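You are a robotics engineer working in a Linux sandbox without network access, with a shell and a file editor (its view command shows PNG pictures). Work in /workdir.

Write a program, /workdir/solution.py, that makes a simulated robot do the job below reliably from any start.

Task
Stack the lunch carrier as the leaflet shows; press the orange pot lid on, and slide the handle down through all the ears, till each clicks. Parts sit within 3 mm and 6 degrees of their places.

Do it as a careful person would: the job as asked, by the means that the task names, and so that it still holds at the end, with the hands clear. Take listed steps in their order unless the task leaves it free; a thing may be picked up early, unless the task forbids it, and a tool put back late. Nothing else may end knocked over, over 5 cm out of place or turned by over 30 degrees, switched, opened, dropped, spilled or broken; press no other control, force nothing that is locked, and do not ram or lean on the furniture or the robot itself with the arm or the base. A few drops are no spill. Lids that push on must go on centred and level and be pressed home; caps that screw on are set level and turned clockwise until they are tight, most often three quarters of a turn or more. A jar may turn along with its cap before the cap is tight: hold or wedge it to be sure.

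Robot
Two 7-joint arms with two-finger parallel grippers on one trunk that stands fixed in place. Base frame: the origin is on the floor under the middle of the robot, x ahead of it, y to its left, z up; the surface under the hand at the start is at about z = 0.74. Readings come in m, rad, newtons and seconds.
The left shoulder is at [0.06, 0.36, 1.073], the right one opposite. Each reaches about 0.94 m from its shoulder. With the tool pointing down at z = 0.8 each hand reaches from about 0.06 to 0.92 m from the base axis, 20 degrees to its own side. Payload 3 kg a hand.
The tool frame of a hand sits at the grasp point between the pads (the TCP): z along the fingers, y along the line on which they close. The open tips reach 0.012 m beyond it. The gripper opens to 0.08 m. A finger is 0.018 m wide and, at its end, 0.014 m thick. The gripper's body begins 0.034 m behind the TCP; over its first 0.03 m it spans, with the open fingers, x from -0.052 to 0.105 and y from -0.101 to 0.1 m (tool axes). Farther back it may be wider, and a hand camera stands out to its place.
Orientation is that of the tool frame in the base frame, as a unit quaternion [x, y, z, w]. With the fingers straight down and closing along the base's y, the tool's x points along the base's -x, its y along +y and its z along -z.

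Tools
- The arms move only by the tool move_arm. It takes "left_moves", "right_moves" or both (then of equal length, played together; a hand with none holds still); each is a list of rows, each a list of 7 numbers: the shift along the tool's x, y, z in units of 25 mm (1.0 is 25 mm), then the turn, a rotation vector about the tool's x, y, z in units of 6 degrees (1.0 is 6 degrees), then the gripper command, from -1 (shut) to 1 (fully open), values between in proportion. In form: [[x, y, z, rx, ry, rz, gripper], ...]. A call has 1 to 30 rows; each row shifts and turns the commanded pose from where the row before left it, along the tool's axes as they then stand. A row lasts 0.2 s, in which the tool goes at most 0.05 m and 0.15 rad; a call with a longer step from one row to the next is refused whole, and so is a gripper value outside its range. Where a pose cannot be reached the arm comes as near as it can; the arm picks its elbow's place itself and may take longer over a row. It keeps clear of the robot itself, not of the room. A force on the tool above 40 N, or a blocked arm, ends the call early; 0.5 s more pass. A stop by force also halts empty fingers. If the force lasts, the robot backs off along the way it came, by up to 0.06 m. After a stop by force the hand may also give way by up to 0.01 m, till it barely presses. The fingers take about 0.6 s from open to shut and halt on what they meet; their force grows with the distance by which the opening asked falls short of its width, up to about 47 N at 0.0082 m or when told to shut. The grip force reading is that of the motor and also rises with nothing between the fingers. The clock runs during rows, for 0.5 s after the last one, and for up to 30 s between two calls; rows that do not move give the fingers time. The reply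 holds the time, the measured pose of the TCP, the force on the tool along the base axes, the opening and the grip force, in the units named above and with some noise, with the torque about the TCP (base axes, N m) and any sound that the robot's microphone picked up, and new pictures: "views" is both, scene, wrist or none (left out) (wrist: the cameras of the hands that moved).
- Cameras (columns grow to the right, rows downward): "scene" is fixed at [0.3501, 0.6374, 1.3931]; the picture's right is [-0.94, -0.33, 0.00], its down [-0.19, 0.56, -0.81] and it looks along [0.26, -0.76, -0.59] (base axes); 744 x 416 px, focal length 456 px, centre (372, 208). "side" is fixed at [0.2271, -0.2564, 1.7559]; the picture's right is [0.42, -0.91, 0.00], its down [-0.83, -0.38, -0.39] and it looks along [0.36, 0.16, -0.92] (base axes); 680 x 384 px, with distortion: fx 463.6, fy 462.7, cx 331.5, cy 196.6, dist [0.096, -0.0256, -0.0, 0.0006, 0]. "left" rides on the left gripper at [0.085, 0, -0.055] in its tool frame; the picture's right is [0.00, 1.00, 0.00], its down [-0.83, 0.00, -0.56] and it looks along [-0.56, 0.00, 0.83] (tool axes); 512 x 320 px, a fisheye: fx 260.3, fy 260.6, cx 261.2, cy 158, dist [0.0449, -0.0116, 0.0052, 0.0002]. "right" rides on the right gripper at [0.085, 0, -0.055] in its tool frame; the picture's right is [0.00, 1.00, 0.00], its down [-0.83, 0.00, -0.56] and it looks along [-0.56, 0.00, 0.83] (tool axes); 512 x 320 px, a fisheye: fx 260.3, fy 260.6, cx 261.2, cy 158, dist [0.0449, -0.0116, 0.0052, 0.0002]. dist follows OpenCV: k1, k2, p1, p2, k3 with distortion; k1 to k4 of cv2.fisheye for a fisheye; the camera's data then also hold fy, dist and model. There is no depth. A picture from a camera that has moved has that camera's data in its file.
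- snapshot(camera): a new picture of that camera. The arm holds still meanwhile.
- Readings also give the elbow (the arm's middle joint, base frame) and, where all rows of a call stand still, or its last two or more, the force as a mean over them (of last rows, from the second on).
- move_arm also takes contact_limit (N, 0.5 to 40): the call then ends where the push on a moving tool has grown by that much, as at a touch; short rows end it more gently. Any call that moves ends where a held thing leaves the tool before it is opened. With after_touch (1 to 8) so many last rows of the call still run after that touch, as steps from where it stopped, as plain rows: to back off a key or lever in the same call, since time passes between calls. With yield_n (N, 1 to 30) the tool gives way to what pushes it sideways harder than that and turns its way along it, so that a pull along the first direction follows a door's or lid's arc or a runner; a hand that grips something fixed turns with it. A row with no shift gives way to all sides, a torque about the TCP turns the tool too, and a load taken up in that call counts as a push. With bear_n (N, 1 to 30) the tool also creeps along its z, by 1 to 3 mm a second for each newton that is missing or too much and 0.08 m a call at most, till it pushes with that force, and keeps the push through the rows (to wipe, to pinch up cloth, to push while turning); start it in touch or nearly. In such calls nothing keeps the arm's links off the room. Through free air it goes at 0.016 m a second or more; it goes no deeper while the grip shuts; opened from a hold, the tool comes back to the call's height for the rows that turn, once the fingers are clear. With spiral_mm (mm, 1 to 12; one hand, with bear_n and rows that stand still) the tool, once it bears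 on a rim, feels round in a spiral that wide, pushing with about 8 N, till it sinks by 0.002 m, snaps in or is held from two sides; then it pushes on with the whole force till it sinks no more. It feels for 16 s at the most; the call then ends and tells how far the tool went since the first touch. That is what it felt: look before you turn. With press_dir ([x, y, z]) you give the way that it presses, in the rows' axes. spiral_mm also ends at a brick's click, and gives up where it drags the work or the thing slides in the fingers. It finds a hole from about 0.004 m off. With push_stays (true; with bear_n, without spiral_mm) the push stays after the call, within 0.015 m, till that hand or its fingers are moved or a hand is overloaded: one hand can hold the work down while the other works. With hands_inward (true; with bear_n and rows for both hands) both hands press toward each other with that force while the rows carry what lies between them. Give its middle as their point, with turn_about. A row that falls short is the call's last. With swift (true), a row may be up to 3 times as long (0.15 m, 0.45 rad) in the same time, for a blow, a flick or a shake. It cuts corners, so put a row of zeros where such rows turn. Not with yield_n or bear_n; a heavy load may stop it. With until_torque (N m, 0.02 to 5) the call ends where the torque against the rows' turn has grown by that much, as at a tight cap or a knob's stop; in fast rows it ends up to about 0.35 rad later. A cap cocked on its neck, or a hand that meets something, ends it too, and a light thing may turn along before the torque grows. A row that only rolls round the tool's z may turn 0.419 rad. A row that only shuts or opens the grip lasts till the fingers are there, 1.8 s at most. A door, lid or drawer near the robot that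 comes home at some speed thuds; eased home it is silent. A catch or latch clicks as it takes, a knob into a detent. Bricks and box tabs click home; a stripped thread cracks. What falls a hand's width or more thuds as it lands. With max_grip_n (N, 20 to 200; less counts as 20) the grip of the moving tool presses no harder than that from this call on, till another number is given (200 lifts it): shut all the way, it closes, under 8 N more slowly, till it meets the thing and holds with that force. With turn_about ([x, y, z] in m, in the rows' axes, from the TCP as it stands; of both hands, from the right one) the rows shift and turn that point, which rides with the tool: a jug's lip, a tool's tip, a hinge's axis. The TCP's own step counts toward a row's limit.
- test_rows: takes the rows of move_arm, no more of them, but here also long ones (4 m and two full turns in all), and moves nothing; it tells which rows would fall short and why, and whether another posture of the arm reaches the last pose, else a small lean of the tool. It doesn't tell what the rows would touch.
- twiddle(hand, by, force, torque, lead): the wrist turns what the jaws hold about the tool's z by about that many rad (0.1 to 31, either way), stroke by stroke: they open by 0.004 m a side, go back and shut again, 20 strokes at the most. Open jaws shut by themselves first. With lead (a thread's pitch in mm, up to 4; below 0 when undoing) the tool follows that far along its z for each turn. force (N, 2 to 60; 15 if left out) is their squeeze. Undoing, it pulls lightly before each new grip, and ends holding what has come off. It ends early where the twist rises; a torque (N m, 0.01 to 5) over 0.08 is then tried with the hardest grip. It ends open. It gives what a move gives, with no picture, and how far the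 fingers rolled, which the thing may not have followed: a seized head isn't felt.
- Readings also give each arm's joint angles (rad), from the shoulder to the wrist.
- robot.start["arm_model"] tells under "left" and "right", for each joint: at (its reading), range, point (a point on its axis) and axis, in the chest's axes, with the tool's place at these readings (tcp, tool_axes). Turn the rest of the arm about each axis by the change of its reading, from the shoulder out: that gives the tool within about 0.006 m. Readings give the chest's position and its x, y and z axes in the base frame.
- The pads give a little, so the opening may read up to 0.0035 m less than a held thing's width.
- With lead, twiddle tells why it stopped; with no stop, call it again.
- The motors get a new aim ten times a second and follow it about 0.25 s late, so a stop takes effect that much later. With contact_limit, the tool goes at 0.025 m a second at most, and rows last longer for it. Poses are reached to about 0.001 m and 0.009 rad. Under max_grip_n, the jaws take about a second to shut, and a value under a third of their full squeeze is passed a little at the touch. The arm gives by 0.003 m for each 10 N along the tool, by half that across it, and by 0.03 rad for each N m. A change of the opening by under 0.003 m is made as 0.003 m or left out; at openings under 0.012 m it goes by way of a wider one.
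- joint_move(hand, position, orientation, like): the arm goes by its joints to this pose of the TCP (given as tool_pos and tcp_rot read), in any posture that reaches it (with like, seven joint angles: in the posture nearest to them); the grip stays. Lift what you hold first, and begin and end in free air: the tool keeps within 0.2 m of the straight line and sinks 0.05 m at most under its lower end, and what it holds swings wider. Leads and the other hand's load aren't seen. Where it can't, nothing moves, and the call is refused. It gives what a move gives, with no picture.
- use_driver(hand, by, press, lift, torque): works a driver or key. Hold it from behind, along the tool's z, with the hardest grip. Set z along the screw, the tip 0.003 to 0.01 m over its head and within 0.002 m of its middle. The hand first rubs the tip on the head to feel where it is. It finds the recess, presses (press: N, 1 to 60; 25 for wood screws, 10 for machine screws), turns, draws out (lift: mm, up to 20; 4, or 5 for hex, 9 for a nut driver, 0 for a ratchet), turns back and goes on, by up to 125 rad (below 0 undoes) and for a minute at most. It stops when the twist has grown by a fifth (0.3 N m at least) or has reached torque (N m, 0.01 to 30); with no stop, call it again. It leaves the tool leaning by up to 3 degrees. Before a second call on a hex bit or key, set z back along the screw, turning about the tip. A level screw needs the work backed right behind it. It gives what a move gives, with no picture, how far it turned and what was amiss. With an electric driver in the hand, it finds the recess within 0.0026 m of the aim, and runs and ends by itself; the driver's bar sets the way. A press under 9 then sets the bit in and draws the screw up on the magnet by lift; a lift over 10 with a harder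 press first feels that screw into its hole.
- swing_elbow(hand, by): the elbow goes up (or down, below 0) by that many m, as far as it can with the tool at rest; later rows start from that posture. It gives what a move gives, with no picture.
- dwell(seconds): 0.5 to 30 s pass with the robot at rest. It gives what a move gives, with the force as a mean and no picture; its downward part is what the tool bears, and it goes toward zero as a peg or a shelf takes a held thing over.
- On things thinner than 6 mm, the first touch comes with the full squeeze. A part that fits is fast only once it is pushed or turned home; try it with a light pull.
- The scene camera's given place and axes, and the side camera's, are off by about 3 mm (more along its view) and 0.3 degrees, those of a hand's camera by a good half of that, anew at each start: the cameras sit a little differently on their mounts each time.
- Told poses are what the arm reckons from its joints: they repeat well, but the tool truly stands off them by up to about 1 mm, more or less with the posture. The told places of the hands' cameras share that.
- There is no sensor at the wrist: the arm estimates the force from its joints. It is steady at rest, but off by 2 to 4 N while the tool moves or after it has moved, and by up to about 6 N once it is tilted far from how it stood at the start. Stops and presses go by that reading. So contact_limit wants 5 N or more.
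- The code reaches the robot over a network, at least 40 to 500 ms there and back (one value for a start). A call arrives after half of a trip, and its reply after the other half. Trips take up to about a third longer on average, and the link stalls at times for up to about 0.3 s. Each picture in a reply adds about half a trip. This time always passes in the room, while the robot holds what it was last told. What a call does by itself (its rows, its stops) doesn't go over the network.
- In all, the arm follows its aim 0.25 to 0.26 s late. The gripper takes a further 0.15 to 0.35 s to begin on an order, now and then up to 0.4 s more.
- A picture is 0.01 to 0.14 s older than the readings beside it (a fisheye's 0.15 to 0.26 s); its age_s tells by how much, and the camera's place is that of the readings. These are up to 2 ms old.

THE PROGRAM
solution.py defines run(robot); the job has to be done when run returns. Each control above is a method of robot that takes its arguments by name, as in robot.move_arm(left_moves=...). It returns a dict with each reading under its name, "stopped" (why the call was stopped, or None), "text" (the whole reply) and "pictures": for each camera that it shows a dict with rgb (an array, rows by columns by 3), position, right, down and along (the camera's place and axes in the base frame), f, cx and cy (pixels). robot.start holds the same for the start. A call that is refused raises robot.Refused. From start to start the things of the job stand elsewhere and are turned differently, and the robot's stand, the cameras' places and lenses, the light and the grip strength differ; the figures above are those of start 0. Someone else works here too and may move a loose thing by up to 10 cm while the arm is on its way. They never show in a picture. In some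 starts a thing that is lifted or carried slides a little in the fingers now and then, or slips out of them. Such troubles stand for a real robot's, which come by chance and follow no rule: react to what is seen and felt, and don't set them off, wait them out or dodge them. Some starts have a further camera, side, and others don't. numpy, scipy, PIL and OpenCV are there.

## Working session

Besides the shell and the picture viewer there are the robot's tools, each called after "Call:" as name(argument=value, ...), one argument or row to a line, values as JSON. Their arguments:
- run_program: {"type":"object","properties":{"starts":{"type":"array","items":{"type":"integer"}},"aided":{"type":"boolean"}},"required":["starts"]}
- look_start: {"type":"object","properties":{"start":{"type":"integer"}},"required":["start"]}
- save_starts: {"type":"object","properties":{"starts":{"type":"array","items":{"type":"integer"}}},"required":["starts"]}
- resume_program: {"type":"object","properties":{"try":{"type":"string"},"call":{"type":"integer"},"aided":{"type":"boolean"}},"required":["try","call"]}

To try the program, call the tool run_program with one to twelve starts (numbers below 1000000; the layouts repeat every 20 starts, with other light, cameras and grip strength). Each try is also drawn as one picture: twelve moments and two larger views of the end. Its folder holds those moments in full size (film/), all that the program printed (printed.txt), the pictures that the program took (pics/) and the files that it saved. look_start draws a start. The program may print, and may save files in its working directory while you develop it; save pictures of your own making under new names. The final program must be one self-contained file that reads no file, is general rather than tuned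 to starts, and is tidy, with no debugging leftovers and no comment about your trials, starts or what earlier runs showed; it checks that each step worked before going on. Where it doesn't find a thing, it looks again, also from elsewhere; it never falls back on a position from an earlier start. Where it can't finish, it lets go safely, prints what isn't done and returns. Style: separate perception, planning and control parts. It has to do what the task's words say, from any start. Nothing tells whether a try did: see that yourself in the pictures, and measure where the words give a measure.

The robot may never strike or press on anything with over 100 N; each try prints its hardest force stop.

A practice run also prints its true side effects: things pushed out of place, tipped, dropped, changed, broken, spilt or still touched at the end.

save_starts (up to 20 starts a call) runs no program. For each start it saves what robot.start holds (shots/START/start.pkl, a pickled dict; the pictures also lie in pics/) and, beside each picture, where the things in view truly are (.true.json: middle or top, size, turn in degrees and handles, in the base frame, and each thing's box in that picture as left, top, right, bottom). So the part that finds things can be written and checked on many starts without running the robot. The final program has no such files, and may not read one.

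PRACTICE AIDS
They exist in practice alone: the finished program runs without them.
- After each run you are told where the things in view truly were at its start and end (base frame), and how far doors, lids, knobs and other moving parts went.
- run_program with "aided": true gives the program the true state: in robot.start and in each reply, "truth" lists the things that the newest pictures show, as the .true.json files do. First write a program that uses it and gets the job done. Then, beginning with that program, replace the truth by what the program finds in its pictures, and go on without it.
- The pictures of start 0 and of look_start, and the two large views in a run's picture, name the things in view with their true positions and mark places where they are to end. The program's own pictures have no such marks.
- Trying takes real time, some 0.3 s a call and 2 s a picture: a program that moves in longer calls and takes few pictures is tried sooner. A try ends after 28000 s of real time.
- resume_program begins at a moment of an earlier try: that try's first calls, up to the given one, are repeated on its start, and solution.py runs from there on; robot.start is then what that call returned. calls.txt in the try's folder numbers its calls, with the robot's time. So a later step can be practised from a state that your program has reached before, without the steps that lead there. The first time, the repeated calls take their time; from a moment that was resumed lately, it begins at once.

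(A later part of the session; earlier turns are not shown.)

```bash
cd /workdir && cat src/45_scene.py src/50_plan.py
```

```text
class Scene:
    """What is known of the parts: where each one is, and which of them are in the stack."""

    SEARCH_ORDER = [INNER_LID, TOP_LID, GREEN_TIN, RED_TIN, POT_LID, CREAM_TIN, POT, HANDLE]
    FAIR_SCORE, GOOD_SCORE = 0.33, 0.6

    def __init__(self):
        self.poses, self.stack, self.levels, self.board = {}, [CREAM_TIN], [], None

    @property
    def level(self):
        """The height of the board; until it is measured, a little over that of the table."""
        return float(np.median(self.levels)) if self.levels else 0.75

    def pose_of(self, part):
        if part not in self.poses:
            raise Setback(f"the {part} is nowhere to be seen")
        return self.poses[part]

    def others(self, *parts):
        return [(part, pose) for part, pose in self.poses.items() if part not in parts]

    def loose(self):
        return [part for part in self.SEARCH_ORDER if part not in self.stack or self.stack == [part]]

    def to_stack(self):
        return [part for part in SEATS if part not in self.stack]

    def top_tin(self):
        return [part for part in self.stack if part.has_ears][-1]

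    def top(self):
        """The part by which the stack is seen from above."""
        return TOP_LID if TOP_LID in self.stack else self.top_tin()

    def stacked(self, *parts):
        return [(part, pose) for part, pose in self.others(*parts) if part in self.stack]

    def is_over_base(self, pose):
        return flat_distance(pose, self.pose_of(CREAM_TIN)) < Tin.radius

    def seat_of(self, part, like=None):
        """The part's pose in the stack; of those that will do, the one that is turned most like `like`."""
        seat = SEATS[part]
        support = self.pose_of(seat.support)
        yaw = yaw_of(support)
        if like is not None:
            yaw = yaw_of(like) + (wrap(yaw - yaw_of(like), np.pi) if part.has_ears or part is HANDLE else 0.0)
        return upright(support[:3, 3] + seat.height * Z, yaw)

    # ---- From afar ------------------------------------------------------------------------

    def survey(self, parts, views):
        """Looks for these loose parts in pictures from above. Gives those that it misses."""
        maps = [hue_maps(view, self.level) for view in views]
        if len(self.stack) > 1:
            self.follow_stack(views, maps)
        for part in parts:
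            self.poses.pop(part, None)
        for part in parts:
            self.look_for(part, views, maps)
        feet = [pose[2, 3] for part, pose in self.poses.items() if part.has_ears or part is INNER_LID]
        if feet and not self.levels:
            self.levels.append(np.median(feet))
        if self.board is None and len(self.poses) > 5:
            self.board = board_outline(views, maps, self.level, self.others())
        return [part for part in parts if part not in self.poses]

    def look_for(self, part, views, maps):
        score, pose = 0.0, None
        for found in self.findings(part, views, maps):
            score, pose = max((score, pose), found, key=lambda pair: pair[0])
            if score > self.GOOD_SCORE:
                break
        if score > self.FAIR_SCORE:
            self.poses[part] = turned_right(part, pose, views, self.others()) if part.has_ears else pose

    def findings(self, part, views, maps):
        """The best finding on the board, then on the stack if the part is due there, then beside the board."""
        others, places = self.others(), np.column_stack([WORK_AREA, np.full(len(WORK_AREA), self.level)])
        for other, pose in others:
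            if other is not HANDLE:
                places = places[np.linalg.norm(places[:, :2] - pose[:2, 3], axis=1) > other.radius]
        spread = loose_spread(part, height=0.003 if self.levels else 0.01, tilt=0.1 if part is TOP_LID else 0.01)
        yield search(part, places, spread, views, maps, others)
        anyhow = loose_spread(part, height=0.008, tilt=0.15)
        if part is self.to_stack()[0] and SEATS[part].support in self.poses:
            seat = self.seat_of(part)
            if part is HANDLE:
                guesses = [(raised(seat, up), [0.002, 0.002, 0.01, 0.02, 0.02, 0.03]) for up in np.arange(0, 0.11, 0.02)]
                track = refit(part, guesses, views, others)
                yield track.support / part.clearness if is_sound(track, part) else 0.0, track.pose
            else:
                yield search(part, places_round(seat, 0.05), anyhow, views, maps, others, on_board=False)
        yield search(part, places - BOARD_THICKNESS / 2 * Z, anyhow, views, maps, others, on_board=False)

    def follow_stack(self, views, maps):
        """Finds the top of the stack, and takes the rest of it along if it has been shifted or turned."""
        top, tin = self.top(), self.top_tin()
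        before, spread = self.poses[top], loose_spread(top, height=0.002)
        track = refit(top, [(before, spread)], views, self.stacked(top))
        if not is_sound(track, top) or flat_distance(track.pose, before) > 0.004:
            score, now = search(top, places_round(before, 0.12), spread, views, maps, [], on_board=False)
            if score < self.GOOD_SCORE:
                return
            self.move_stack(before, upright(now[:3, 3], yaw_of(before)))
        before = self.poses[tin]
        track = Track(tin.marks, turned_right(tin, before, views, self.stacked(tin), span=30), views,
                      loose_spread(tin, place=0.001, height=0.001), self.stacked(tin))
        fit([track], (3, 2, 1.5))
        if track.support > 0.5 * tin.clearness and abs(wrap(yaw_of(track.pose) - yaw_of(before))) > deg(2):
            self.move_stack(before, upright(before[:3, 3], yaw_of(track.pose)))

    def move_stack(self, before, now):
        """Shifts and turns the whole stack on the board as one of its parts has been."""
        motion = upright([*now[:2, 3], 0], yaw_of(now) - yaw_of(before)) @ shift(*-before[:2, 3])
        for part in self.stack:
            self.poses[part] = motion @ self.poses[part]

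    # ---- From close by --------------------------------------------------------------------

    def measure_loose(self, part, view):
        """Measures a loose part in a close picture. False if it is not near where it was."""
        before, others = self.poses[part], self.others(part)
        yaw = np.arctan2(before[1, 0], before[0, 0])
        flat = loose_spread(part, height=0.002 if part.has_ears else 0.0005, tilt=0.005)
        guesses = [(lying(part, [*before[:2, 3], level], yaw), flat)
                   for level in (self.level, self.level - BOARD_THICKNESS)]
        anyhow = (before, loose_spread(part, height=0.005, tilt=0.1))
        guesses = guesses + [anyhow] if agree(before, guesses[0][0], 0.006, deg(4)) else [anyhow] + guesses
        track = refit(part, guesses, [view], others)
        if is_sound(track, part) and part.has_ears:
            track = refit(part, [(turned_right(part, track.pose, [view], others), track.spread)], [view], others)
        if not is_sound(track, part):
            return False
        self.poses[part] = track.pose
        if part.has_ears and abs(track.pose[2, 3] - self.level) < 0.005 and tilt_of(track.pose) < deg(1):
            self.levels.append(track.pose[2, 3])
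        return True

    def measure_stack(self, views):
        """Measures the stack by its top, and the open pot if it shows. False if the stack is not there."""
        top = self.top()
        spread = loose_spread(top, place=0.004, height=0.0003, yaw=0.05)
        track = refit(top, [(self.poses[top], spread)], views, self.others(top))
        if not is_sound(track, top):
            return False
        self.move_stack(self.poses[top], track.pose)
        if self.stack[-1] is POT:
            track = Track(POT.rim, self.poses[POT], views, loose_spread(POT, 0.002, 0.0002), self.others(POT))
            fit([track], (6, 4, 2, 1.5))
            if track.share > 0.7 and is_sound(track, POT):
                self.poses[POT] = upright([*track.pose[:2, 3], self.poses[POT][2, 3]])
        return True

    def measure_placed(self, part, pose, view):
        """The pose of a part that was let go near this pose, however it has settled, or None.

        In the shade of a tin the picture can only confirm the pose.
        """
        if part in INNER_PARTS:
            edges, spread = POT.rim if part is POT else part.outline, loose_spread(part, 0.001, 0.0003, 0.01)
            track = Track(edges, pose, [view], spread, self.others(part))
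            fit([track], (5, 3, 2, 1.5))
            return track.pose if track.support > 0.35 else None
        spread = loose_spread(part, 0.005, 0.004, 0.05, 0.05)
        track = refit(part, [(pose, spread), (raised(pose, 0.005), spread)], [view], self.others(part))
        return track.pose if is_sound(track, part) else None


# =============================================================================
# Planning
# =============================================================================

# pose: the tool in the part's frame; open_to, let_go: openings before and after the hold;
# width: what the opening reads with the part held; force: the limit of the squeeze.
Grasp = namedtuple("Grasp", "pose open_to let_go width force lean", defaults=[0.0])
# One leg of a part's way; `last` is False if the goal is only a halt on the board.
Plan = namedtuple("Plan", "cost side grasp goal last", defaults=[True])

FULL_GRIP, SOFT_GRIP = 200, 20
CAMERA_ROUND_RIM = deg(57.6)  # how far round a tin the camera stands from the fingers on its wall


def grasps_of(part):
    """The ways to hold a part.

    Tins are held by the wall where a flower is in view, and the handle by the top of a leg (the
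    first way is the one for sliding it in). The rest is held by the middle, with the hand leaning
    if a neighbour leaves no room.
    """
    if part is HANDLE:
        return [Grasp(frame((leg * HANDLE.half_span, 0.0067, -0.024), np.array([Z, -X, -Y]).T) @ turn(Z, yaw),
                      0.02, 0.026, 0.0025, FULL_GRIP) for yaw in (0, np.pi) for leg in (1, -1)]
    if part.has_ears:
        return [Grasp(pointing_down(0.0535 * radial(angle) + (part.height - 0.008) * Z, angle - sign * np.pi / 2),
                      0.026, 0.016, 0.0027, FULL_GRIP)
                for angle in deg(np.arange(0, 360, 10)) for sign in (-1, 1)
                if abs(wrap(angle, np.pi)) > deg(38) and abs(wrap(angle + sign * CAMERA_ROUND_RIM, np.pi)) > deg(28)]
    height, *rest = {INNER_LID: (0.018, 0.050, 0.036, 0.021, FULL_GRIP),
                     TOP_LID: (0.030, 0.050, 0.036, 0.021, FULL_GRIP),
                     POT: (0.028, 0.060, 0.045, 0.036, SOFT_GRIP),
                     POT_LID: (0.0138, 0.062, 0.050, 0.043, SOFT_GRIP)}[part]
    return [Grasp(pointing_down((height + 0.003 * (lean != 0)) * Z, yaw) @ turn(Y, lean), *rest, lean)
            for yaw in deg(np.arange(0, 360, 15)) for lean in deg([0, -15, -26, 25, 40])]


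def posts_of(part, pose):
    """Upright cylinders that cover a part: rows of x, y, radius and the height of the top."""
    if part is HANDLE:
        spots = [(x, 0, -z) for x in (-HANDLE.half_span, HANDLE.half_span) for z in np.arange(0, 0.2, 0.016)]
        spots += [(x, 0, 0) for x in np.arange(-0.048, 0.05, 0.016)]
        return np.array([(x, y, 0.010, z + 0.009) for x, y, z in apply(pose, spots)])
    slope = abs(np.sin(tilt_of(pose)))
    posts = [(*pose[:2, 3], s.radius, pose[2, 3] + s.high + slope * s.radius) for s in part.solids]
    if part.has_ears:
        ears = apply(pose, [(sign * 0.059, 0, part.ear_high) for sign in (-1, 1)])
        posts += [(x, y, 0.017, z) for x, y, z in ears]
    return np.array(posts)


def bulk_of(part):
    """Points that span the part, in its own frame."""
    if part is HANDLE:
        return box_corners((-HANDLE.half_span, 0, -HANDLE.leg_length), (HANDLE.half_span, 0, 0))
    return (part.ear_reach if part.has_ears else part.radius) * radial(deg(np.arange(0, 360, 30)))


def lattice(low, high, spacing=0.015):
    """Points all over the faces of a box."""
    axes = [np.linspace(a, b, int(np.ceil((b - a) / spacing)) + 1) for a, b in zip(low, high)]
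    points = np.stack(np.meshgrid(*axes), -1).reshape(-1, 3)
    return points[((points == low) | (points == high)).any(1)]


# The hand without its fingers (tool frame): the body, the box behind it, the camera and the wrist.
PALM = np.vstack([lattice((-0.024, -0.101, -0.050), (0.024, 0.101, -0.034)),
                  lattice((-0.031, -0.101, -0.107), (0.031, 0.101, -0.066), 0.021),
                  lattice((-0.052, -0.017, -0.082), (-0.026, 0.017, -0.044)),
                  lattice((0.024, -0.025, -0.084), (0.113, 0.025, -0.050)),
                  lattice((-0.045, -0.045, -0.190), (0.045, 0.045, -0.107), 0.03)])
FINGER = np.vstack([lattice((-0.009, 0, -0.008), (0.009, 0.015, 0.012), 0.01),
                    lattice((-0.011, 0.008, -0.034), (0.011, 0.027, -0.016), 0.011)])


def hand_points(opening):
    finger = FINGER + opening / 2 * Y
    return np.vstack([PALM, finger, finger * [1, -1, 1]])


class Arm:
    """Where an arm reaches with ease."""

    def __init__(self, side, shoulder):
        self.shoulder, self.sign = np.asarray(shoulder), 1 if side == "left" else -1

    def azimuth(self, tool):
        away = tool[:3, 3] - self.shoulder
        return np.arctan2(away[1], away[0])

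    def roll(self, tool):
        """How far a tool that points down is turned from the middle of the wrist's range."""
        return wrap(yaw_of(tool) - self.azimuth(tool) + self.sign * deg(45))

    def heading(self, tool):
        """The tool's yaw, counted the way that the wrist can turn."""
        if is_level(tool):
            return yaw_of(tool)
        return self.roll(tool) + self.azimuth(tool) - self.sign * deg(45)

    def stretch(self, tool):
        """The distance from the shoulder to the wrist."""
        away = tool[:3, 3] - 0.207 * tool[:3, 2] - self.shoulder
        along = away @ tool[:3, 2]
        return np.hypot(along, np.linalg.norm(away - along * tool[:3, 2]) - 0.088)

    def strain(self, tool):
        """0 for an easy pose, more for an awkward one, and infinite out of reach or near the other hand."""
        stretch = self.stretch(tool)
        if not 0.25 < stretch < 0.705 or abs(self.roll(tool)) > deg(140) or self.sign * tool[1, 3] < -0.32:
            return np.inf
        return 0.3 * (self.heading(tool) - self.azimuth(tool) / 2) ** 2 + 30 * max(0.0, stretch - 0.66)


def is_level(tool):
    """Whether the fingers point sideways rather than down."""
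    return tool[2, 2] > -0.5


def shortfall(value, wanted):
    return max(0.0, wanted - value)


def cheapest(plans):
    return min((plan for plan in plans if plan and plan.cost < np.inf), key=lambda plan: plan.cost, default=None)


class Planner:
    """Chooses hands, grasps and spots."""

    def __init__(self, arms, scene):
        self.arms, self.scene = arms, scene
        self.shunned = []  # the sides and tool poses of plans that went wrong
        self.blocked = []  # posts where something unseen was in the way

    # ---- Room for the hand ----------------------------------------------------------------

    def posts(self, *skipped):
        return np.vstack([np.reshape(self.blocked, (-1, 4))]
                         + [posts_of(*entry) for entry in self.scene.others(*skipped)])

    def posts_round(self, part, pose):
        """What the hand has to keep off when it holds the part there; on the stack, it is above that."""
        on_stack = part is not CREAM_TIN and self.scene.is_over_base(pose)
        return self.posts(part, *(self.scene.stack if on_stack else ()))

    def clearance(self, tool, opening, posts):
        """The gap that the hand keeps when it comes straight down to this pose.

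        It also keeps off the board, and off the leaflet, which leans back behind the board.
        """
        points = apply(tool, hand_points(opening))
        posts = posts[np.linalg.norm(posts[:, :2] - tool[:2, 3], axis=1) - posts[:, 2] < 0.17]
        aside = np.hypot(points[:, :1] - posts[:, 0], points[:, 1:2] - posts[:, 1]) - posts[:, 2]
        heights = points[:, 2] - self.scene.level
        return min(np.maximum(aside, points[:, 2:] - posts[:, 3]).min(initial=0.05), heights[:len(PALM)].min(),
                   (self.scene.board[:, 0, 0].max() + 0.02 + 0.6 * heights - points[:, 0]).min())

    def effort(self, side, tool, opening, posts):
        strain = self.arms[side].strain(tool)
        gap = self.clearance(tool, opening, posts) if strain < np.inf else -np.inf
        if gap < -0.002:
            return np.inf
        failures = sum(side == other and agree(tool, pose, 0.025, deg(25)) for other, pose in self.shunned)
        return strain + 40 * shortfall(gap, 0.02) + 600 * shortfall(gap, 0.006) + 3 * failures

    def hover(self, part, grasp):
        """The tool pose over a grasp from which the part is looked at, clear of all neighbours."""
        pose = self.scene.poses[part]
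        posts = self.posts_round(part, pose)
        tools = [raised(pose @ grasp.pose, height) for height in np.arange(0.07, 0.2, 0.02)]
        return next((tool for tool in tools if self.clearance(tool, grasp.open_to, posts) > 0.015), tools[-1])

    def travel_height(self, start, end, load):
        """How high the tool has to be to pass over everything on a straight way with its load (points)."""
        offsets = np.vstack([np.vstack([hand_points(0.08), load]) @ tool[:3, :3].T for tool in (start, end)])
        posts, way = self.posts(), end[:2, 3] - start[:2, 3]
        share = np.clip((posts[:, :2] - start[:2, 3]) @ way / (way @ way + 1e-9), 0, 1)
        aside = np.linalg.norm(posts[:, :2] - start[:2, 3] - share[:, None] * way, axis=1) - posts[:, 2]
        near = aside < np.linalg.norm(offsets[:, :2], axis=1).max() + 0.02
        return max([self.scene.level + Tin.height, *posts[near, 3]]) - offsets[:, 2].min() + 0.02

    # ---- Ways for the parts ---------------------------------------------------------------

    def takes(self, part, start, straight=False):
        """The ways to take the part where it lies; of a part that is the same all round, each hand's best."""
        posts, plans = self.posts_round(part, start), []
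        for side in self.arms:
            ways = [Plan(self.effort(side, start @ grasp.pose, grasp.open_to, posts) + 3 * abs(grasp.lean),
                         side, grasp, start) for grasp in grasps_of(part) if not (straight and grasp.lean)]
            plans += ways if part.has_ears or part is HANDLE else [cheapest(ways)]
        return [plan for plan in plans if plan and plan.cost < np.inf]

    def transfer(self, part, takes, goal):
        """The easiest of the takes for bringing the part to the goal, or None."""
        period = 360 if part is HANDLE else 180 if part.has_ears else 15
        goals, posts = [goal @ turn(Z, yaw) for yaw in deg(np.arange(0, 360, period))], self.posts_round(part, goal)
        return cheapest(take._replace(goal=end, cost=take.cost + self.effort(
            take.side, end @ take.grasp.pose, take.grasp.let_go, posts)) for take in takes for end in goals)

    def free_spots(self, part):
        """Places on the board with room for the part, each with a drawback if it is tight or near the edge."""
        spots, posts = WORK_GRID[::2, ::2].reshape(-1, 2), self.posts(part)
        margins = [cv2.pointPolygonTest(self.scene.board, tuple(spot), True) for spot in spots]
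        gaps = (np.linalg.norm(spots[:, None] - posts[:, :2], axis=2) - posts[:, 2]).min(1)
        gaps -= part.ear_reach if part.has_ears else part.radius
        return [(spot, 60 * shortfall(gap, 0.04) + 60 * shortfall(margin, part.radius + 0.015))
                for spot, gap, margin in zip(spots, gaps, margins) if gap > 0.006 and margin > 0.027]

    def halts(self, part):
        """Poses all over the board in which the part can be left for a while, each with its drawback."""
        if part is HANDLE:
            (x, _), (_, y) = (self.scene.board[:, 0].min(0) + self.scene.board[:, 0].max(0)) / 2, self.scene.pose_of(CREAM_TIN)[:2, 3]
            return [(lying(HANDLE, (x - 0.09, y - aside, self.scene.level), deg(-90)), 0.0) for aside in (0.22, 0.18)]
        spots = []
        for spot, drawback in sorted(self.free_spots(part), key=lambda pair: pair[1]):
            if all(np.linalg.norm(spot - other) > 0.035 for other, _ in spots):
                spots.append((spot, drawback))
        return [(upright([*spot, self.scene.level], yaw), drawback)
                for spot, drawback in spots for yaw in deg([0, 90] if part.has_ears else [0])]

    def last_leg(self, part, start, goal):
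        if part is HANDLE:
            grasp = grasps_of(HANDLE)[0]
            cost = self.effort("right", start @ grasp.pose, grasp.open_to, self.posts_round(part, start))
            return cheapest([Plan(cost, "right", grasp, goal)])
        return self.transfer(part, self.takes(part, start, straight=True), goal)

    def route(self, part, goal):
        """The next leg of the part's way to the goal: all of it, or to a halt where it is taken anew."""
        start = self.scene.pose_of(part)
        plans = [self.last_leg(part, start, goal)]
        if not plans[0] or plans[0].cost > 5:
            takes = self.takes(part, start)
            for halt, drawback in self.halts(part):
                if cheapest(plans) and cheapest(plans).cost < drawback + 4.5:
                    break
                first = self.transfer(part, takes, halt)
                second = first and self.last_leg(part, halt, goal)
                if second:
                    plans.append(first._replace(cost=first.cost + second.cost + drawback + 3, last=False))
        if not cheapest(plans):
            raise Setback(f"no hand can bring the {part} to its place")
        return cheapest(plans)

    def resting_place(self, side, part, grasp, now):
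        """A pose nearby on the board in which this hand can leave the part that it holds."""
        plans = []
        for halt, drawback in self.halts(part):
            take = Plan(drawback + 10 * flat_distance(halt, now), side, grasp, now)
            plans.append(self.transfer(part, [take], halt))
        if not cheapest(plans):
            raise Setback(f"there is no room to put the {part} down")
        return cheapest(plans).goal

    def base_pose(self):
        """Where the cream tin should stand instead of where it does, or None if it stands well.

        The right hand has to reach it and to pass beside the stack for the other parts, and the
        ears have to point roughly ahead for that hand to bring the handle in from the side.
        """
        now = self.scene.pose_of(CREAM_TIN)
        room = {POT: 0.14, POT_LID: 0.14, GREEN_TIN: 0.16, RED_TIN: 0.17, INNER_LID: 0.16, TOP_LID: 0.16, HANDLE: 0.085}
        neighbours = [(posts_of(part, pose)[:None if part is HANDLE else 1, :2], room[part])
                      for part, pose in self.scene.others(CREAM_TIN)]

        def drawback(spot):
            cramped = sum(shortfall(np.linalg.norm(middles - spot, axis=1).min(), gap) for middles, gap in neighbours)
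            stretch = self.arms["right"].stretch(pointing_down([*spot, self.scene.level + 0.03]))
            return 100 * cramped + 300 * shortfall(0.68, stretch)

        on_board = agree(now, upright([*now[:2, 3], self.scene.level], yaw_of(now)), 0.004, deg(2))
        if on_board and deg(-30) < wrap(yaw_of(now), np.pi) < deg(20) and drawback(now[:2, 3]) < 1:
            return None
        spots = [spot for spot, _ in self.free_spots(CREAM_TIN)
                 if cv2.pointPolygonTest(self.scene.board, tuple(spot), True) > Tin.radius]
        spots += [now[:2, 3]] if on_board else []
        steps = np.linalg.norm(spots - now[:2, 3], axis=1)
        costs = [drawback(spot) + 20 * step + 150 * shortfall(0.042, step) for spot, step in zip(spots, steps)]
        return upright([*spots[np.argmin(costs)], self.scene.level], deg(-5))

    def aim_of(self, part, like):
        """Where to put the part within the play of its seat, so that the stack does not creep off its axis."""
        seat = self.scene.seat_of(part, like)
        if part in (POT, POT_LID):
            return seat
        base = self.scene.poses[CREAM_TIN]
        pull = (base - seat)[:2, 3]
        pull *= min(1.0, 0.0007 / (np.linalg.norm(pull) + 1e-9))
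        turned = np.clip(wrap(yaw_of(base) - yaw_of(seat), np.pi), deg(-1), deg(1))
        return shift(*pull) @ seat @ turn(Z, turned)

    def reach_over(self, spot, sides):
        """The hand and the tool pose, fingers down, that reach a spot over the stack most easily."""
        tools = [pointing_down(spot, yaw) for yaw in deg(np.arange(0, 360, 15))]
        return min(((side, tool) for side in sides for tool in tools), key=lambda way: self.arms[way[0]].strain(way[1]))
```

```bash
cd /workdir && cat src/60_hand.py src/70_job.py
```

```text
# =============================================================================
# Control
# =============================================================================

class Hand:
    """One arm with its gripper and camera."""

    CREEP = 0.0015  # metres a row, where a touch is due

    def __init__(self, robot, side):
        self.robot, self.side = robot, side
        self.arm = Arm(side, np.add(robot.start["chest position"], robot.start["arm_model"][side]["point"][1]))
        self.read(robot.start)
        self.in_tool, self.mount = inverse(self.pose) @ camera_pose(robot.start["pictures"][side]), np.zeros(6)
        self.asked, self.clicked, self.parked = 0.08, False, False
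        self.part = self.grasp = self.held = None  # what it holds, how, and that part's pose in the tool frame

    def read(self, reply):
        self.reply = reply
        turned = Rotation.from_quat(reply[self.side + "_tcp_rot"]).as_matrix()
        self.pose = frame(reply[self.side + "_tool_pos"], turned)
        self.opening = reply[self.side + "_opening"]

    @property
    def load_pose(self):
        return self.pose @ self.held

    def tool_for(self, goal):
        """The tool pose that brings the held part to the goal."""
        return goal @ inverse(self.held)

    def send(self, twists, **options):
        """Plays the twists as rows. Gives the reason if they were cut short."""
        rows = [[*map(float, np.r_[twist[:3] / 0.025, twist[3:] / deg(6)]), self.asked / 0.04 - 1] for twist in twists]
        self.parked = False
        for first in range(0, len(rows), 30):
            try:
                self.read(self.robot.move_arm(**{self.side + "_moves": rows[first:first + 30]}, **options))
            except self.robot.Refused as refusal:
                raise Setback(f"a move was refused ({refusal})")
            self.clicked |= bool(re.search(r"heard:.*(click|snap)", self.reply["text"]))
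            if self.part and (self.opening < 0.4 * self.grasp.width or "left the tool" in str(self.reply["stopped"])):
                lost, self.part = self.part, None
                raise Slip(f"the {lost} slipped out of the fingers")
            if self.reply["stopped"]:
                return self.reply["stopped"]
        return None

    def twists(self, start, target, step):
        """Even steps along a straight line, with the yaw changing the way that the wrist can turn."""
        yaw_from, yaw_to = self.arm.heading(start), self.arm.heading(target)
        unturned = turn(Z, -yaw_from) @ start
        lean, way = rotvec(inverse(unturned) @ turn(Z, -yaw_to) @ target), target[:3, 3] - start[:3, 3]
        angle = np.hypot(yaw_to - yaw_from, np.linalg.norm(lean))
        count = int(max(np.linalg.norm(way) / step, angle / min(0.13, 5 * step))) + 1
        poses = [frame(start[:3, 3] + s * way,
                       (turn(Z, yaw_from + s * (yaw_to - yaw_from)) @ unturned @ turn(lean, s))[:3, :3])
                 for s in np.linspace(0, 1, count + 1)]
        return [twist_between(a, b) for a, b in zip(poses, poses[1:])]

    def move(self, target, step=None):
        """Goes through free air to the target, at `step` metres a row."""
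        stopped = self.send(self.twists(self.pose, target, step or (0.025 if self.part else 0.04)))
        if stopped or not agree(self.pose, target, 0.012, deg(4)):
            raise Setback(f"the {self.side} arm did not get where it was sent ({stopped})")

    def rise(self, height):
        if self.pose[2, 3] < height - 0.003:
            self.move(at_height(self.pose, height))

    def travel(self, target, height):
        """Goes up to the height, across, and down to the target."""
        self.rise(height)
        self.move(at_height(target, max(height, target[2, 3])))
        if target[2, 3] < height - 0.003:
            self.move(target)

    def feel_down(self, target, step=0.005, creep=0.007, limit=7):
        """Goes down to the target, the last stretch very slowly. True if it touched something on the way."""
        if creep and self.pose[2, 3] > target[2, 3] + creep + 0.002:
            near = raised(target, creep)
            twists = self.twists(self.pose, near, step) + self.twists(near, target, self.CREEP)
        else:
            twists = self.twists(self.pose, target, self.CREEP if creep else step)
        return bool(self.send(twists, contact_limit=limit))

    def press(self, most=38):
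        """Pushes on what the fingertips touch, harder and harder until it clicks, and lets off again."""
        touch, pushed = self.pose, np.zeros(6)
        while not self.clicked and self.reply[self.side + "_ft_force"][2] < most and pushed[2] < 0.06:
            step = np.r_[twist_between(self.pose, touch)[:2], 0.003, 0, 0, 0]
            if self.send([step / 3] * 3):
                return
            pushed += step
        pushed[2] -= twist_between(touch, self.pose)[2]
        self.send([-pushed / 4] * 4)

    def wait(self, rows, **options):
        return self.send([np.zeros(6)] * rows, **options)

    def open(self, opening):
        self.asked, self.part = opening, None
        self.wait(1)

    def shut(self, force=FULL_GRIP):
        self.asked = 0.0
        self.wait(1, max_grip_n=force)

    def look(self):
        self.wait(2, views="wrist")
        view = View(self.reply["pictures"][self.side], self.pose[:3, 3], self.in_tool, self.mount, self.opening)
        self.pose = view.tool
        return view

    def look_at_load(self, others):
        """A picture, in which the held part's pose in the hand is measured anew."""
        view = self.look()
        held = held_pose(self.part, self.held, view, others)
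        if held is None:
            raise Setback(f"the {self.part} does not sit in the hand as it should")
        self.held = held
        return view

    def draw_back(self):
        """Takes the open fingers off what they have let go."""
        self.move(self.pose @ shift(z=-0.06) if is_level(self.pose) else raised(self.pose, 0.05), step=0.015)

    def park(self):
        if not self.parked:
            if is_level(self.pose):
                self.draw_back()
            self.rise(1.06 if is_level(self.pose) else 1.02)
            self.move(pointing_down(self.arm.shoulder + (0.32, self.arm.sign * 0.17, 0.01)))
            self.parked = True


class Job:
    """The steps of the leaflet, and what to do when one of them goes wrong."""

    # Where the cameras stand for a survey: two distances ahead, and the y of the left and the right one.
    SURVEYS = [((0.49, 0.62), (0.17, -0.27)), ((0.42, 0.56), (0.04, -0.40)), ((0.52, 0.64), (0.30, -0.15))]
    TRIES = 10

    def __init__(self, robot):
        self.hands = {side: Hand(robot, side) for side in ("left", "right")}
        self.scene = Scene()
        self.planner = Planner({side: hand.arm for side, hand in self.hands.items()}, self.scene)
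        self.calibrated = False
        self.trying = []  # the sides and tool poses of the plan under way

    def use(self, side):
        """Gives one hand, with the other out of its way."""
        for hand in self.hands.values():
            if hand.side != side:
                hand.park()
        return self.hands[side]

    def go_over(self, hand, tool):
        load = apply(hand.held, bulk_of(hand.part)) if hand.part else np.zeros((0, 3))
        hand.travel(tool, self.planner.travel_height(hand.pose, tool, load))

    # ---- Looking --------------------------------------------------------------------------

    def survey(self):
        """Finds all parts from above; from other places, too, if one is missing."""
        missing = self.scene.loose()
        for distances, sides in self.SURVEYS:
            for hand in self.hands.values():
                if self.calibrated:
                    hand.park()
                hand.open(0.08)
            views = []
            for x, lean in zip(distances, deg([25, 15])):
                for hand, y in zip(self.hands.values(), sides):
                    attitude = pointing_down((0, 0, 0)) @ turn(Y, lean)
                    hand.move(shift(x, y, 1.15) @ attitude @ shift(*-hand.in_tool[:3, 3]))
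                    views.append(hand.look())
            if not self.calibrated:
                calibrate(views[0::2])
                calibrate(views[1::2])
                self.calibrated = True
            missing = self.scene.survey(missing, views)
            if not missing:
                break
        self.planner.blocked = []
        if self.scene.board is None:
            raise Setback("not found: " + ", ".join(map(str, missing)))

    def look_at_stack(self, height, sides):
        """Brings a hand to this height over the top tin's foot, and measures the stack from there."""
        side, tool = self.planner.reach_over(self.scene.poses[self.scene.top_tin()][:3, 3] + height * Z, sides)
        hand = self.use(side)
        self.go_over(hand, tool)
        if not self.scene.measure_stack([hand.look()]):
            raise Setback("the stack is not where it was")
        return hand

    # ---- Taking and leaving ---------------------------------------------------------------

    def approach(self, part, plan_for):
        """Brings a hand over the part and measures it there. Gives the plan that fits what is seen."""
        for _ in range(3):
            before, plan = self.scene.pose_of(part), plan_for()
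            self.trying = [(plan.side, pose @ plan.grasp.pose) for pose in (before, plan.goal)]
            hand = self.use(plan.side)
            hand.asked = plan.grasp.open_to
            self.go_over(hand, self.planner.hover(part, plan.grasp))
            if not self.scene.measure_loose(part, hand.look()):
                raise Setback(f"the {part} is not where it was")
            now = self.scene.poses[part]
            gap = self.planner.clearance(now @ plan.grasp.pose, plan.grasp.open_to, self.planner.posts_round(part, now))
            if agree(before, now, *((0.015, deg(8)) if gap > 0.004 else (0.002, deg(2)))):
                return hand, plan
        raise Setback(f"the {part} does not stand still")

    def take(self, hand, part, grasp):
        """Closes on a part that the hand is over, and lifts it clear."""
        before = self.scene.poses[part]
        near = raised(before @ grasp.pose, 0.03)
        if hand.feel_down(near, creep=0, limit=9):
            raise Setback(f"the hand met something on its way to the {part}")
        if not self.scene.measure_loose(part, hand.look()) or not agree(before, self.scene.poses[part], 0.005, deg(5)):
            raise Setback(f"the {part} has moved")
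        tool = self.scene.poses[part] @ grasp.pose
        hand.move(raised(tool, 0.025))
        if hand.feel_down(tool, step=0.004, creep=0.004) and not agree(hand.pose, tool, 0.003):
            raise Setback(f"the hand met something on its way to the {part}")
        hand.shut(grasp.force)
        hand.wait(2)
        if abs(hand.opening - grasp.width) > max(0.0016, 0.12 * grasp.width):
            hand.open(grasp.open_to)
            raise Setback(f"the fingers missed the {part}")
        seen = inverse(hand.pose) @ self.scene.poses.pop(part)
        hand.part, hand.grasp, hand.clicked = part, grasp, False
        hand.held = inverse(grasp.pose) if part is HANDLE else seen  # the pads set the flat strap straight
        hand.move(raised(hand.pose, 0.025), step=0.01)

    def fetch(self, part, plan_for):
        """Takes the part up for the last leg of its way, after any halts on the board. Gives hand and goal."""
        for _ in range(3):
            hand, plan = self.approach(part, plan_for)
            self.take(hand, part, plan.grasp)
            if plan.last:
                return hand, plan.goal
            self.set_down(hand, plan.goal)
        raise Setback(f"the {part} does not get to its place")

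    def let_go(self, hand):
        """Opens, draws back, and notes where the part was left."""
        self.scene.poses[hand.part] = hand.load_pose
        hand.open(hand.grasp.let_go)
        hand.draw_back()

    def set_down(self, hand, goal):
        """Stands the held part on the board."""
        part = hand.part
        self.go_over(hand, hand.tool_for(raised(goal, Tin.height + 0.02)))
        held = held_pose(part, hand.held, hand.look(), self.scene.others())
        hand.held = hand.held if held is None else held
        if not hand.feel_down(hand.tool_for(raised(goal, -0.004)), creep=0.012):
            hand.feel_down(raised(hand.pose, -BOARD_THICKNESS))
        if hand.load_pose[2, 3] > goal[2, 3] + (0.015 if held is None else 0.005):
            self.planner.blocked.append((*goal[:2, 3], Tin.radius, self.scene.level + Tin.height))
            raise Setback(f"something is in the way of the {part}")
        self.let_go(hand)
        if not self.scene.measure_loose(part, hand.look()):
            raise Setback(f"the {part} is not where it was put")

    # ---- Stacking -------------------------------------------------------------------------

    def ready_base(self):
        """Measures the cream tin, and stands it better if the later steps need that."""
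        def plan_for():
            goal = self.planner.base_pose()
            return self.planner.route(CREAM_TIN, self.scene.poses[CREAM_TIN] if goal is None else goal)

        for _ in range(3):
            hand, plan = self.approach(CREAM_TIN, plan_for)
            if self.planner.base_pose() is None:
                return
            self.take(hand, CREAM_TIN, plan.grasp)
            self.set_down(hand, plan.goal)
            if plan.last:
                return

    def is_seated(self, part, pose, play=0.0025):
        seat = self.scene.seat_of(part, pose)
        high, slant = (0.0035, deg(6)) if part in INNER_PARTS else (0.002, deg(2))
        return (flat_distance(pose, seat) < play and pose[2, 3] < seat[2, 3] + high and tilt_of(pose) < slant
                and abs(wrap(yaw_of(pose) - yaw_of(seat))) < deg(2.5))

    def line_up(self, hand, goal):
        """Steers the held part, by eye, until it hangs true just over the rim that takes it. Gives its aim."""
        part, seat, views = hand.part, SEATS[hand.part], []
        rim = self.scene.poses[self.scene.top_tin()][2, 3] + Tin.height
        self.go_over(hand, hand.tool_for(at_height(goal, rim + 0.02)))
        for gap in (0.007, 0.002):
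            views.append(hand.look_at_load(self.scene.others()))
            if not self.scene.measure_stack(views):
                raise Setback(f"the {seat.support} is not where it was")
            goal = self.planner.aim_of(part, goal)
            hand.feel_down(hand.tool_for(at_height(goal, rim + gap)), step=0.004, creep=0)
        if part in (POT, POT_LID):
            for gap in (0.008, 0.003):
                hand.feel_down(hand.tool_for(raised(goal, seat.entry - seat.height + gap)), step=0.004, creep=0)
        return goal

    def put_in_stack(self, hand, goal):
        """Lowers the held part into its seat and lets go once it sits there. Gives the pose at which it stays."""
        part = hand.part
        for tries_left in range(3, -1, -1):
            goal = self.line_up(hand, goal)
            hand.feel_down(hand.tool_for(raised(goal, -0.0015)), step=0.002)
            if part not in INNER_PARTS:
                self.scene.measure_stack([hand.look_at_load(self.scene.others())])
            if self.is_seated(part, hand.load_pose):
                break
            if not tries_left:
                raise Setback(f"the {part} does not go into its seat")
        self.let_go(hand)
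        pose = self.scene.measure_placed(part, self.scene.seat_of(part, goal), hand.look())
        if pose is None or not self.is_seated(part, pose):
            raise Setback(f"the {part} did not stay in its seat")
        self.scene.poses[part] = upright([*pose[:2, 3], goal[2, 3]], yaw_of(pose))

    def press_home(self, hand, part, top):
        """Presses on the middle of a part, `top` over its origin, with the shut fingertips until it clicks."""
        tool = pointing_down(self.scene.seat_of(part)[:3, 3] + (top + 0.0115) * Z, yaw_of(hand.pose))
        hand.shut()
        hand.feel_down(raised(tool, 0.006), creep=0)
        if not hand.feel_down(raised(tool, -0.012), creep=0.018):
            raise Setback(f"the {part} is not there to be pressed")
        hand.press()
        hand.draw_back()
        if not hand.clicked:
            raise Setback(f"the {part} did not click")

    def stack_part(self, part):
        """Brings a round part into the stack."""
        if part is GREEN_TIN:
            self.ready_base()
        hand, goal = self.fetch(part, lambda: self.planner.route(part, self.scene.seat_of(part)))
        self.put_in_stack(hand, goal)
        if part is POT_LID:
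            self.press_home(hand, part, POT_LID.height)

    # ---- The handle -----------------------------------------------------------------------

    def slide_in(self, hand):
        """Stands the held handle up beside the stack and slides it down through the ears until it rests."""
        seat = SEATS[HANDLE]
        home = self.planner.aim_of(HANDLE, upright((0, 0, 0), np.pi))
        over = raised(home, seat.entry - seat.height + 0.015)
        self.go_over(hand, raised(hand.tool_for(over), 0.05) @ shift(z=-0.12))
        for aside in [(0, 0), (0, 0), (0.004, 0), (-0.004, 0), (0, 0.005), (0, -0.005)]:
            hand.look_at_load(self.scene.others())
            self.go_over(hand, hand.tool_for(over @ shift(*aside)))
            hand.look_at_load(self.scene.others())
            hand.feel_down(hand.tool_for(raised(over, -0.01) @ shift(*aside)), step=0.003, creep=0)
            touched = hand.feel_down(hand.tool_for(raised(home, -0.008)), step=0.003, creep=0.016, limit=8)
            if touched and abs(hand.load_pose[2, 3] - home[2, 3]) < 0.006:
                return self.let_go(hand)
            hand.rise(hand.tool_for(over)[2, 3])
        raise Setback("the handle does not go through the ears")

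    def fit_handle(self, part):
        hand = self.hands["right"]
        if not self.scene.is_over_base(self.scene.pose_of(HANDLE)):
            self.look_at_stack(0.13, ["right"])
            self.fetch(HANDLE, lambda: self.planner.route(HANDLE, self.scene.seat_of(HANDLE)))
            self.slide_in(hand)
            hand.park()
        grip = self.scene.poses[HANDLE][:3, 3]
        self.go_over(self.use("right"), self.planner.reach_over(grip + 0.06 * Z, ["right"])[1])
        self.press_home(hand, HANDLE, HANDLE.grip[2])

    # ---- The whole job --------------------------------------------------------------------

    def free_hands(self):
        """Leaves whatever a hand still holds on the board, and takes the hands aside."""
        for hand in self.hands.values():
            if hand.part:
                self.set_down(hand, self.planner.resting_place(hand.side, hand.part, hand.grasp, hand.load_pose))
        for hand in self.hands.values():
            hand.park()

    def add(self, part):
        """Does the leaflet's step for a part; after a setback it looks at everything anew and tries again."""
        for number in range(self.TRIES):
            try:
                if number and self.calibrated:
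                    self.free_hands()
                if number or not self.calibrated:
                    self.survey()
                self.trying = []
                (self.fit_handle if part is HANDLE else self.stack_part)(part)
                self.scene.stack.append(part)
                return True
            except Setback as setback:
                self.planner.shunned += [] if isinstance(setback, Slip) else self.trying
                print(f"Setback with the {part}: {setback}.")
        return False

    def finish(self):
        """Takes the hands clear. A part that cannot be brought to a free spot is lowered where it is."""
        for _ in range(3):
            try:
                return self.free_hands()
            except Setback as setback:
                print(f"Setback while clearing the hands: {setback}.")
        for hand in self.hands.values():
            with contextlib.suppress(Setback):
                if hand.part:
                    hand.feel_down(at_height(hand.pose, self.scene.level), step=0.003)
                    self.let_go(hand)
                hand.park()


def run(robot):
    job = Job(robot)
    for part in SEATS:
        if not job.add(part):
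            break
    job.finish()
    left = job.scene.to_stack()
    print("Not done: " + ", ".join(map(str, left)) + "." if left else "The carrier is stacked; pot lid and handle clicked.")
```

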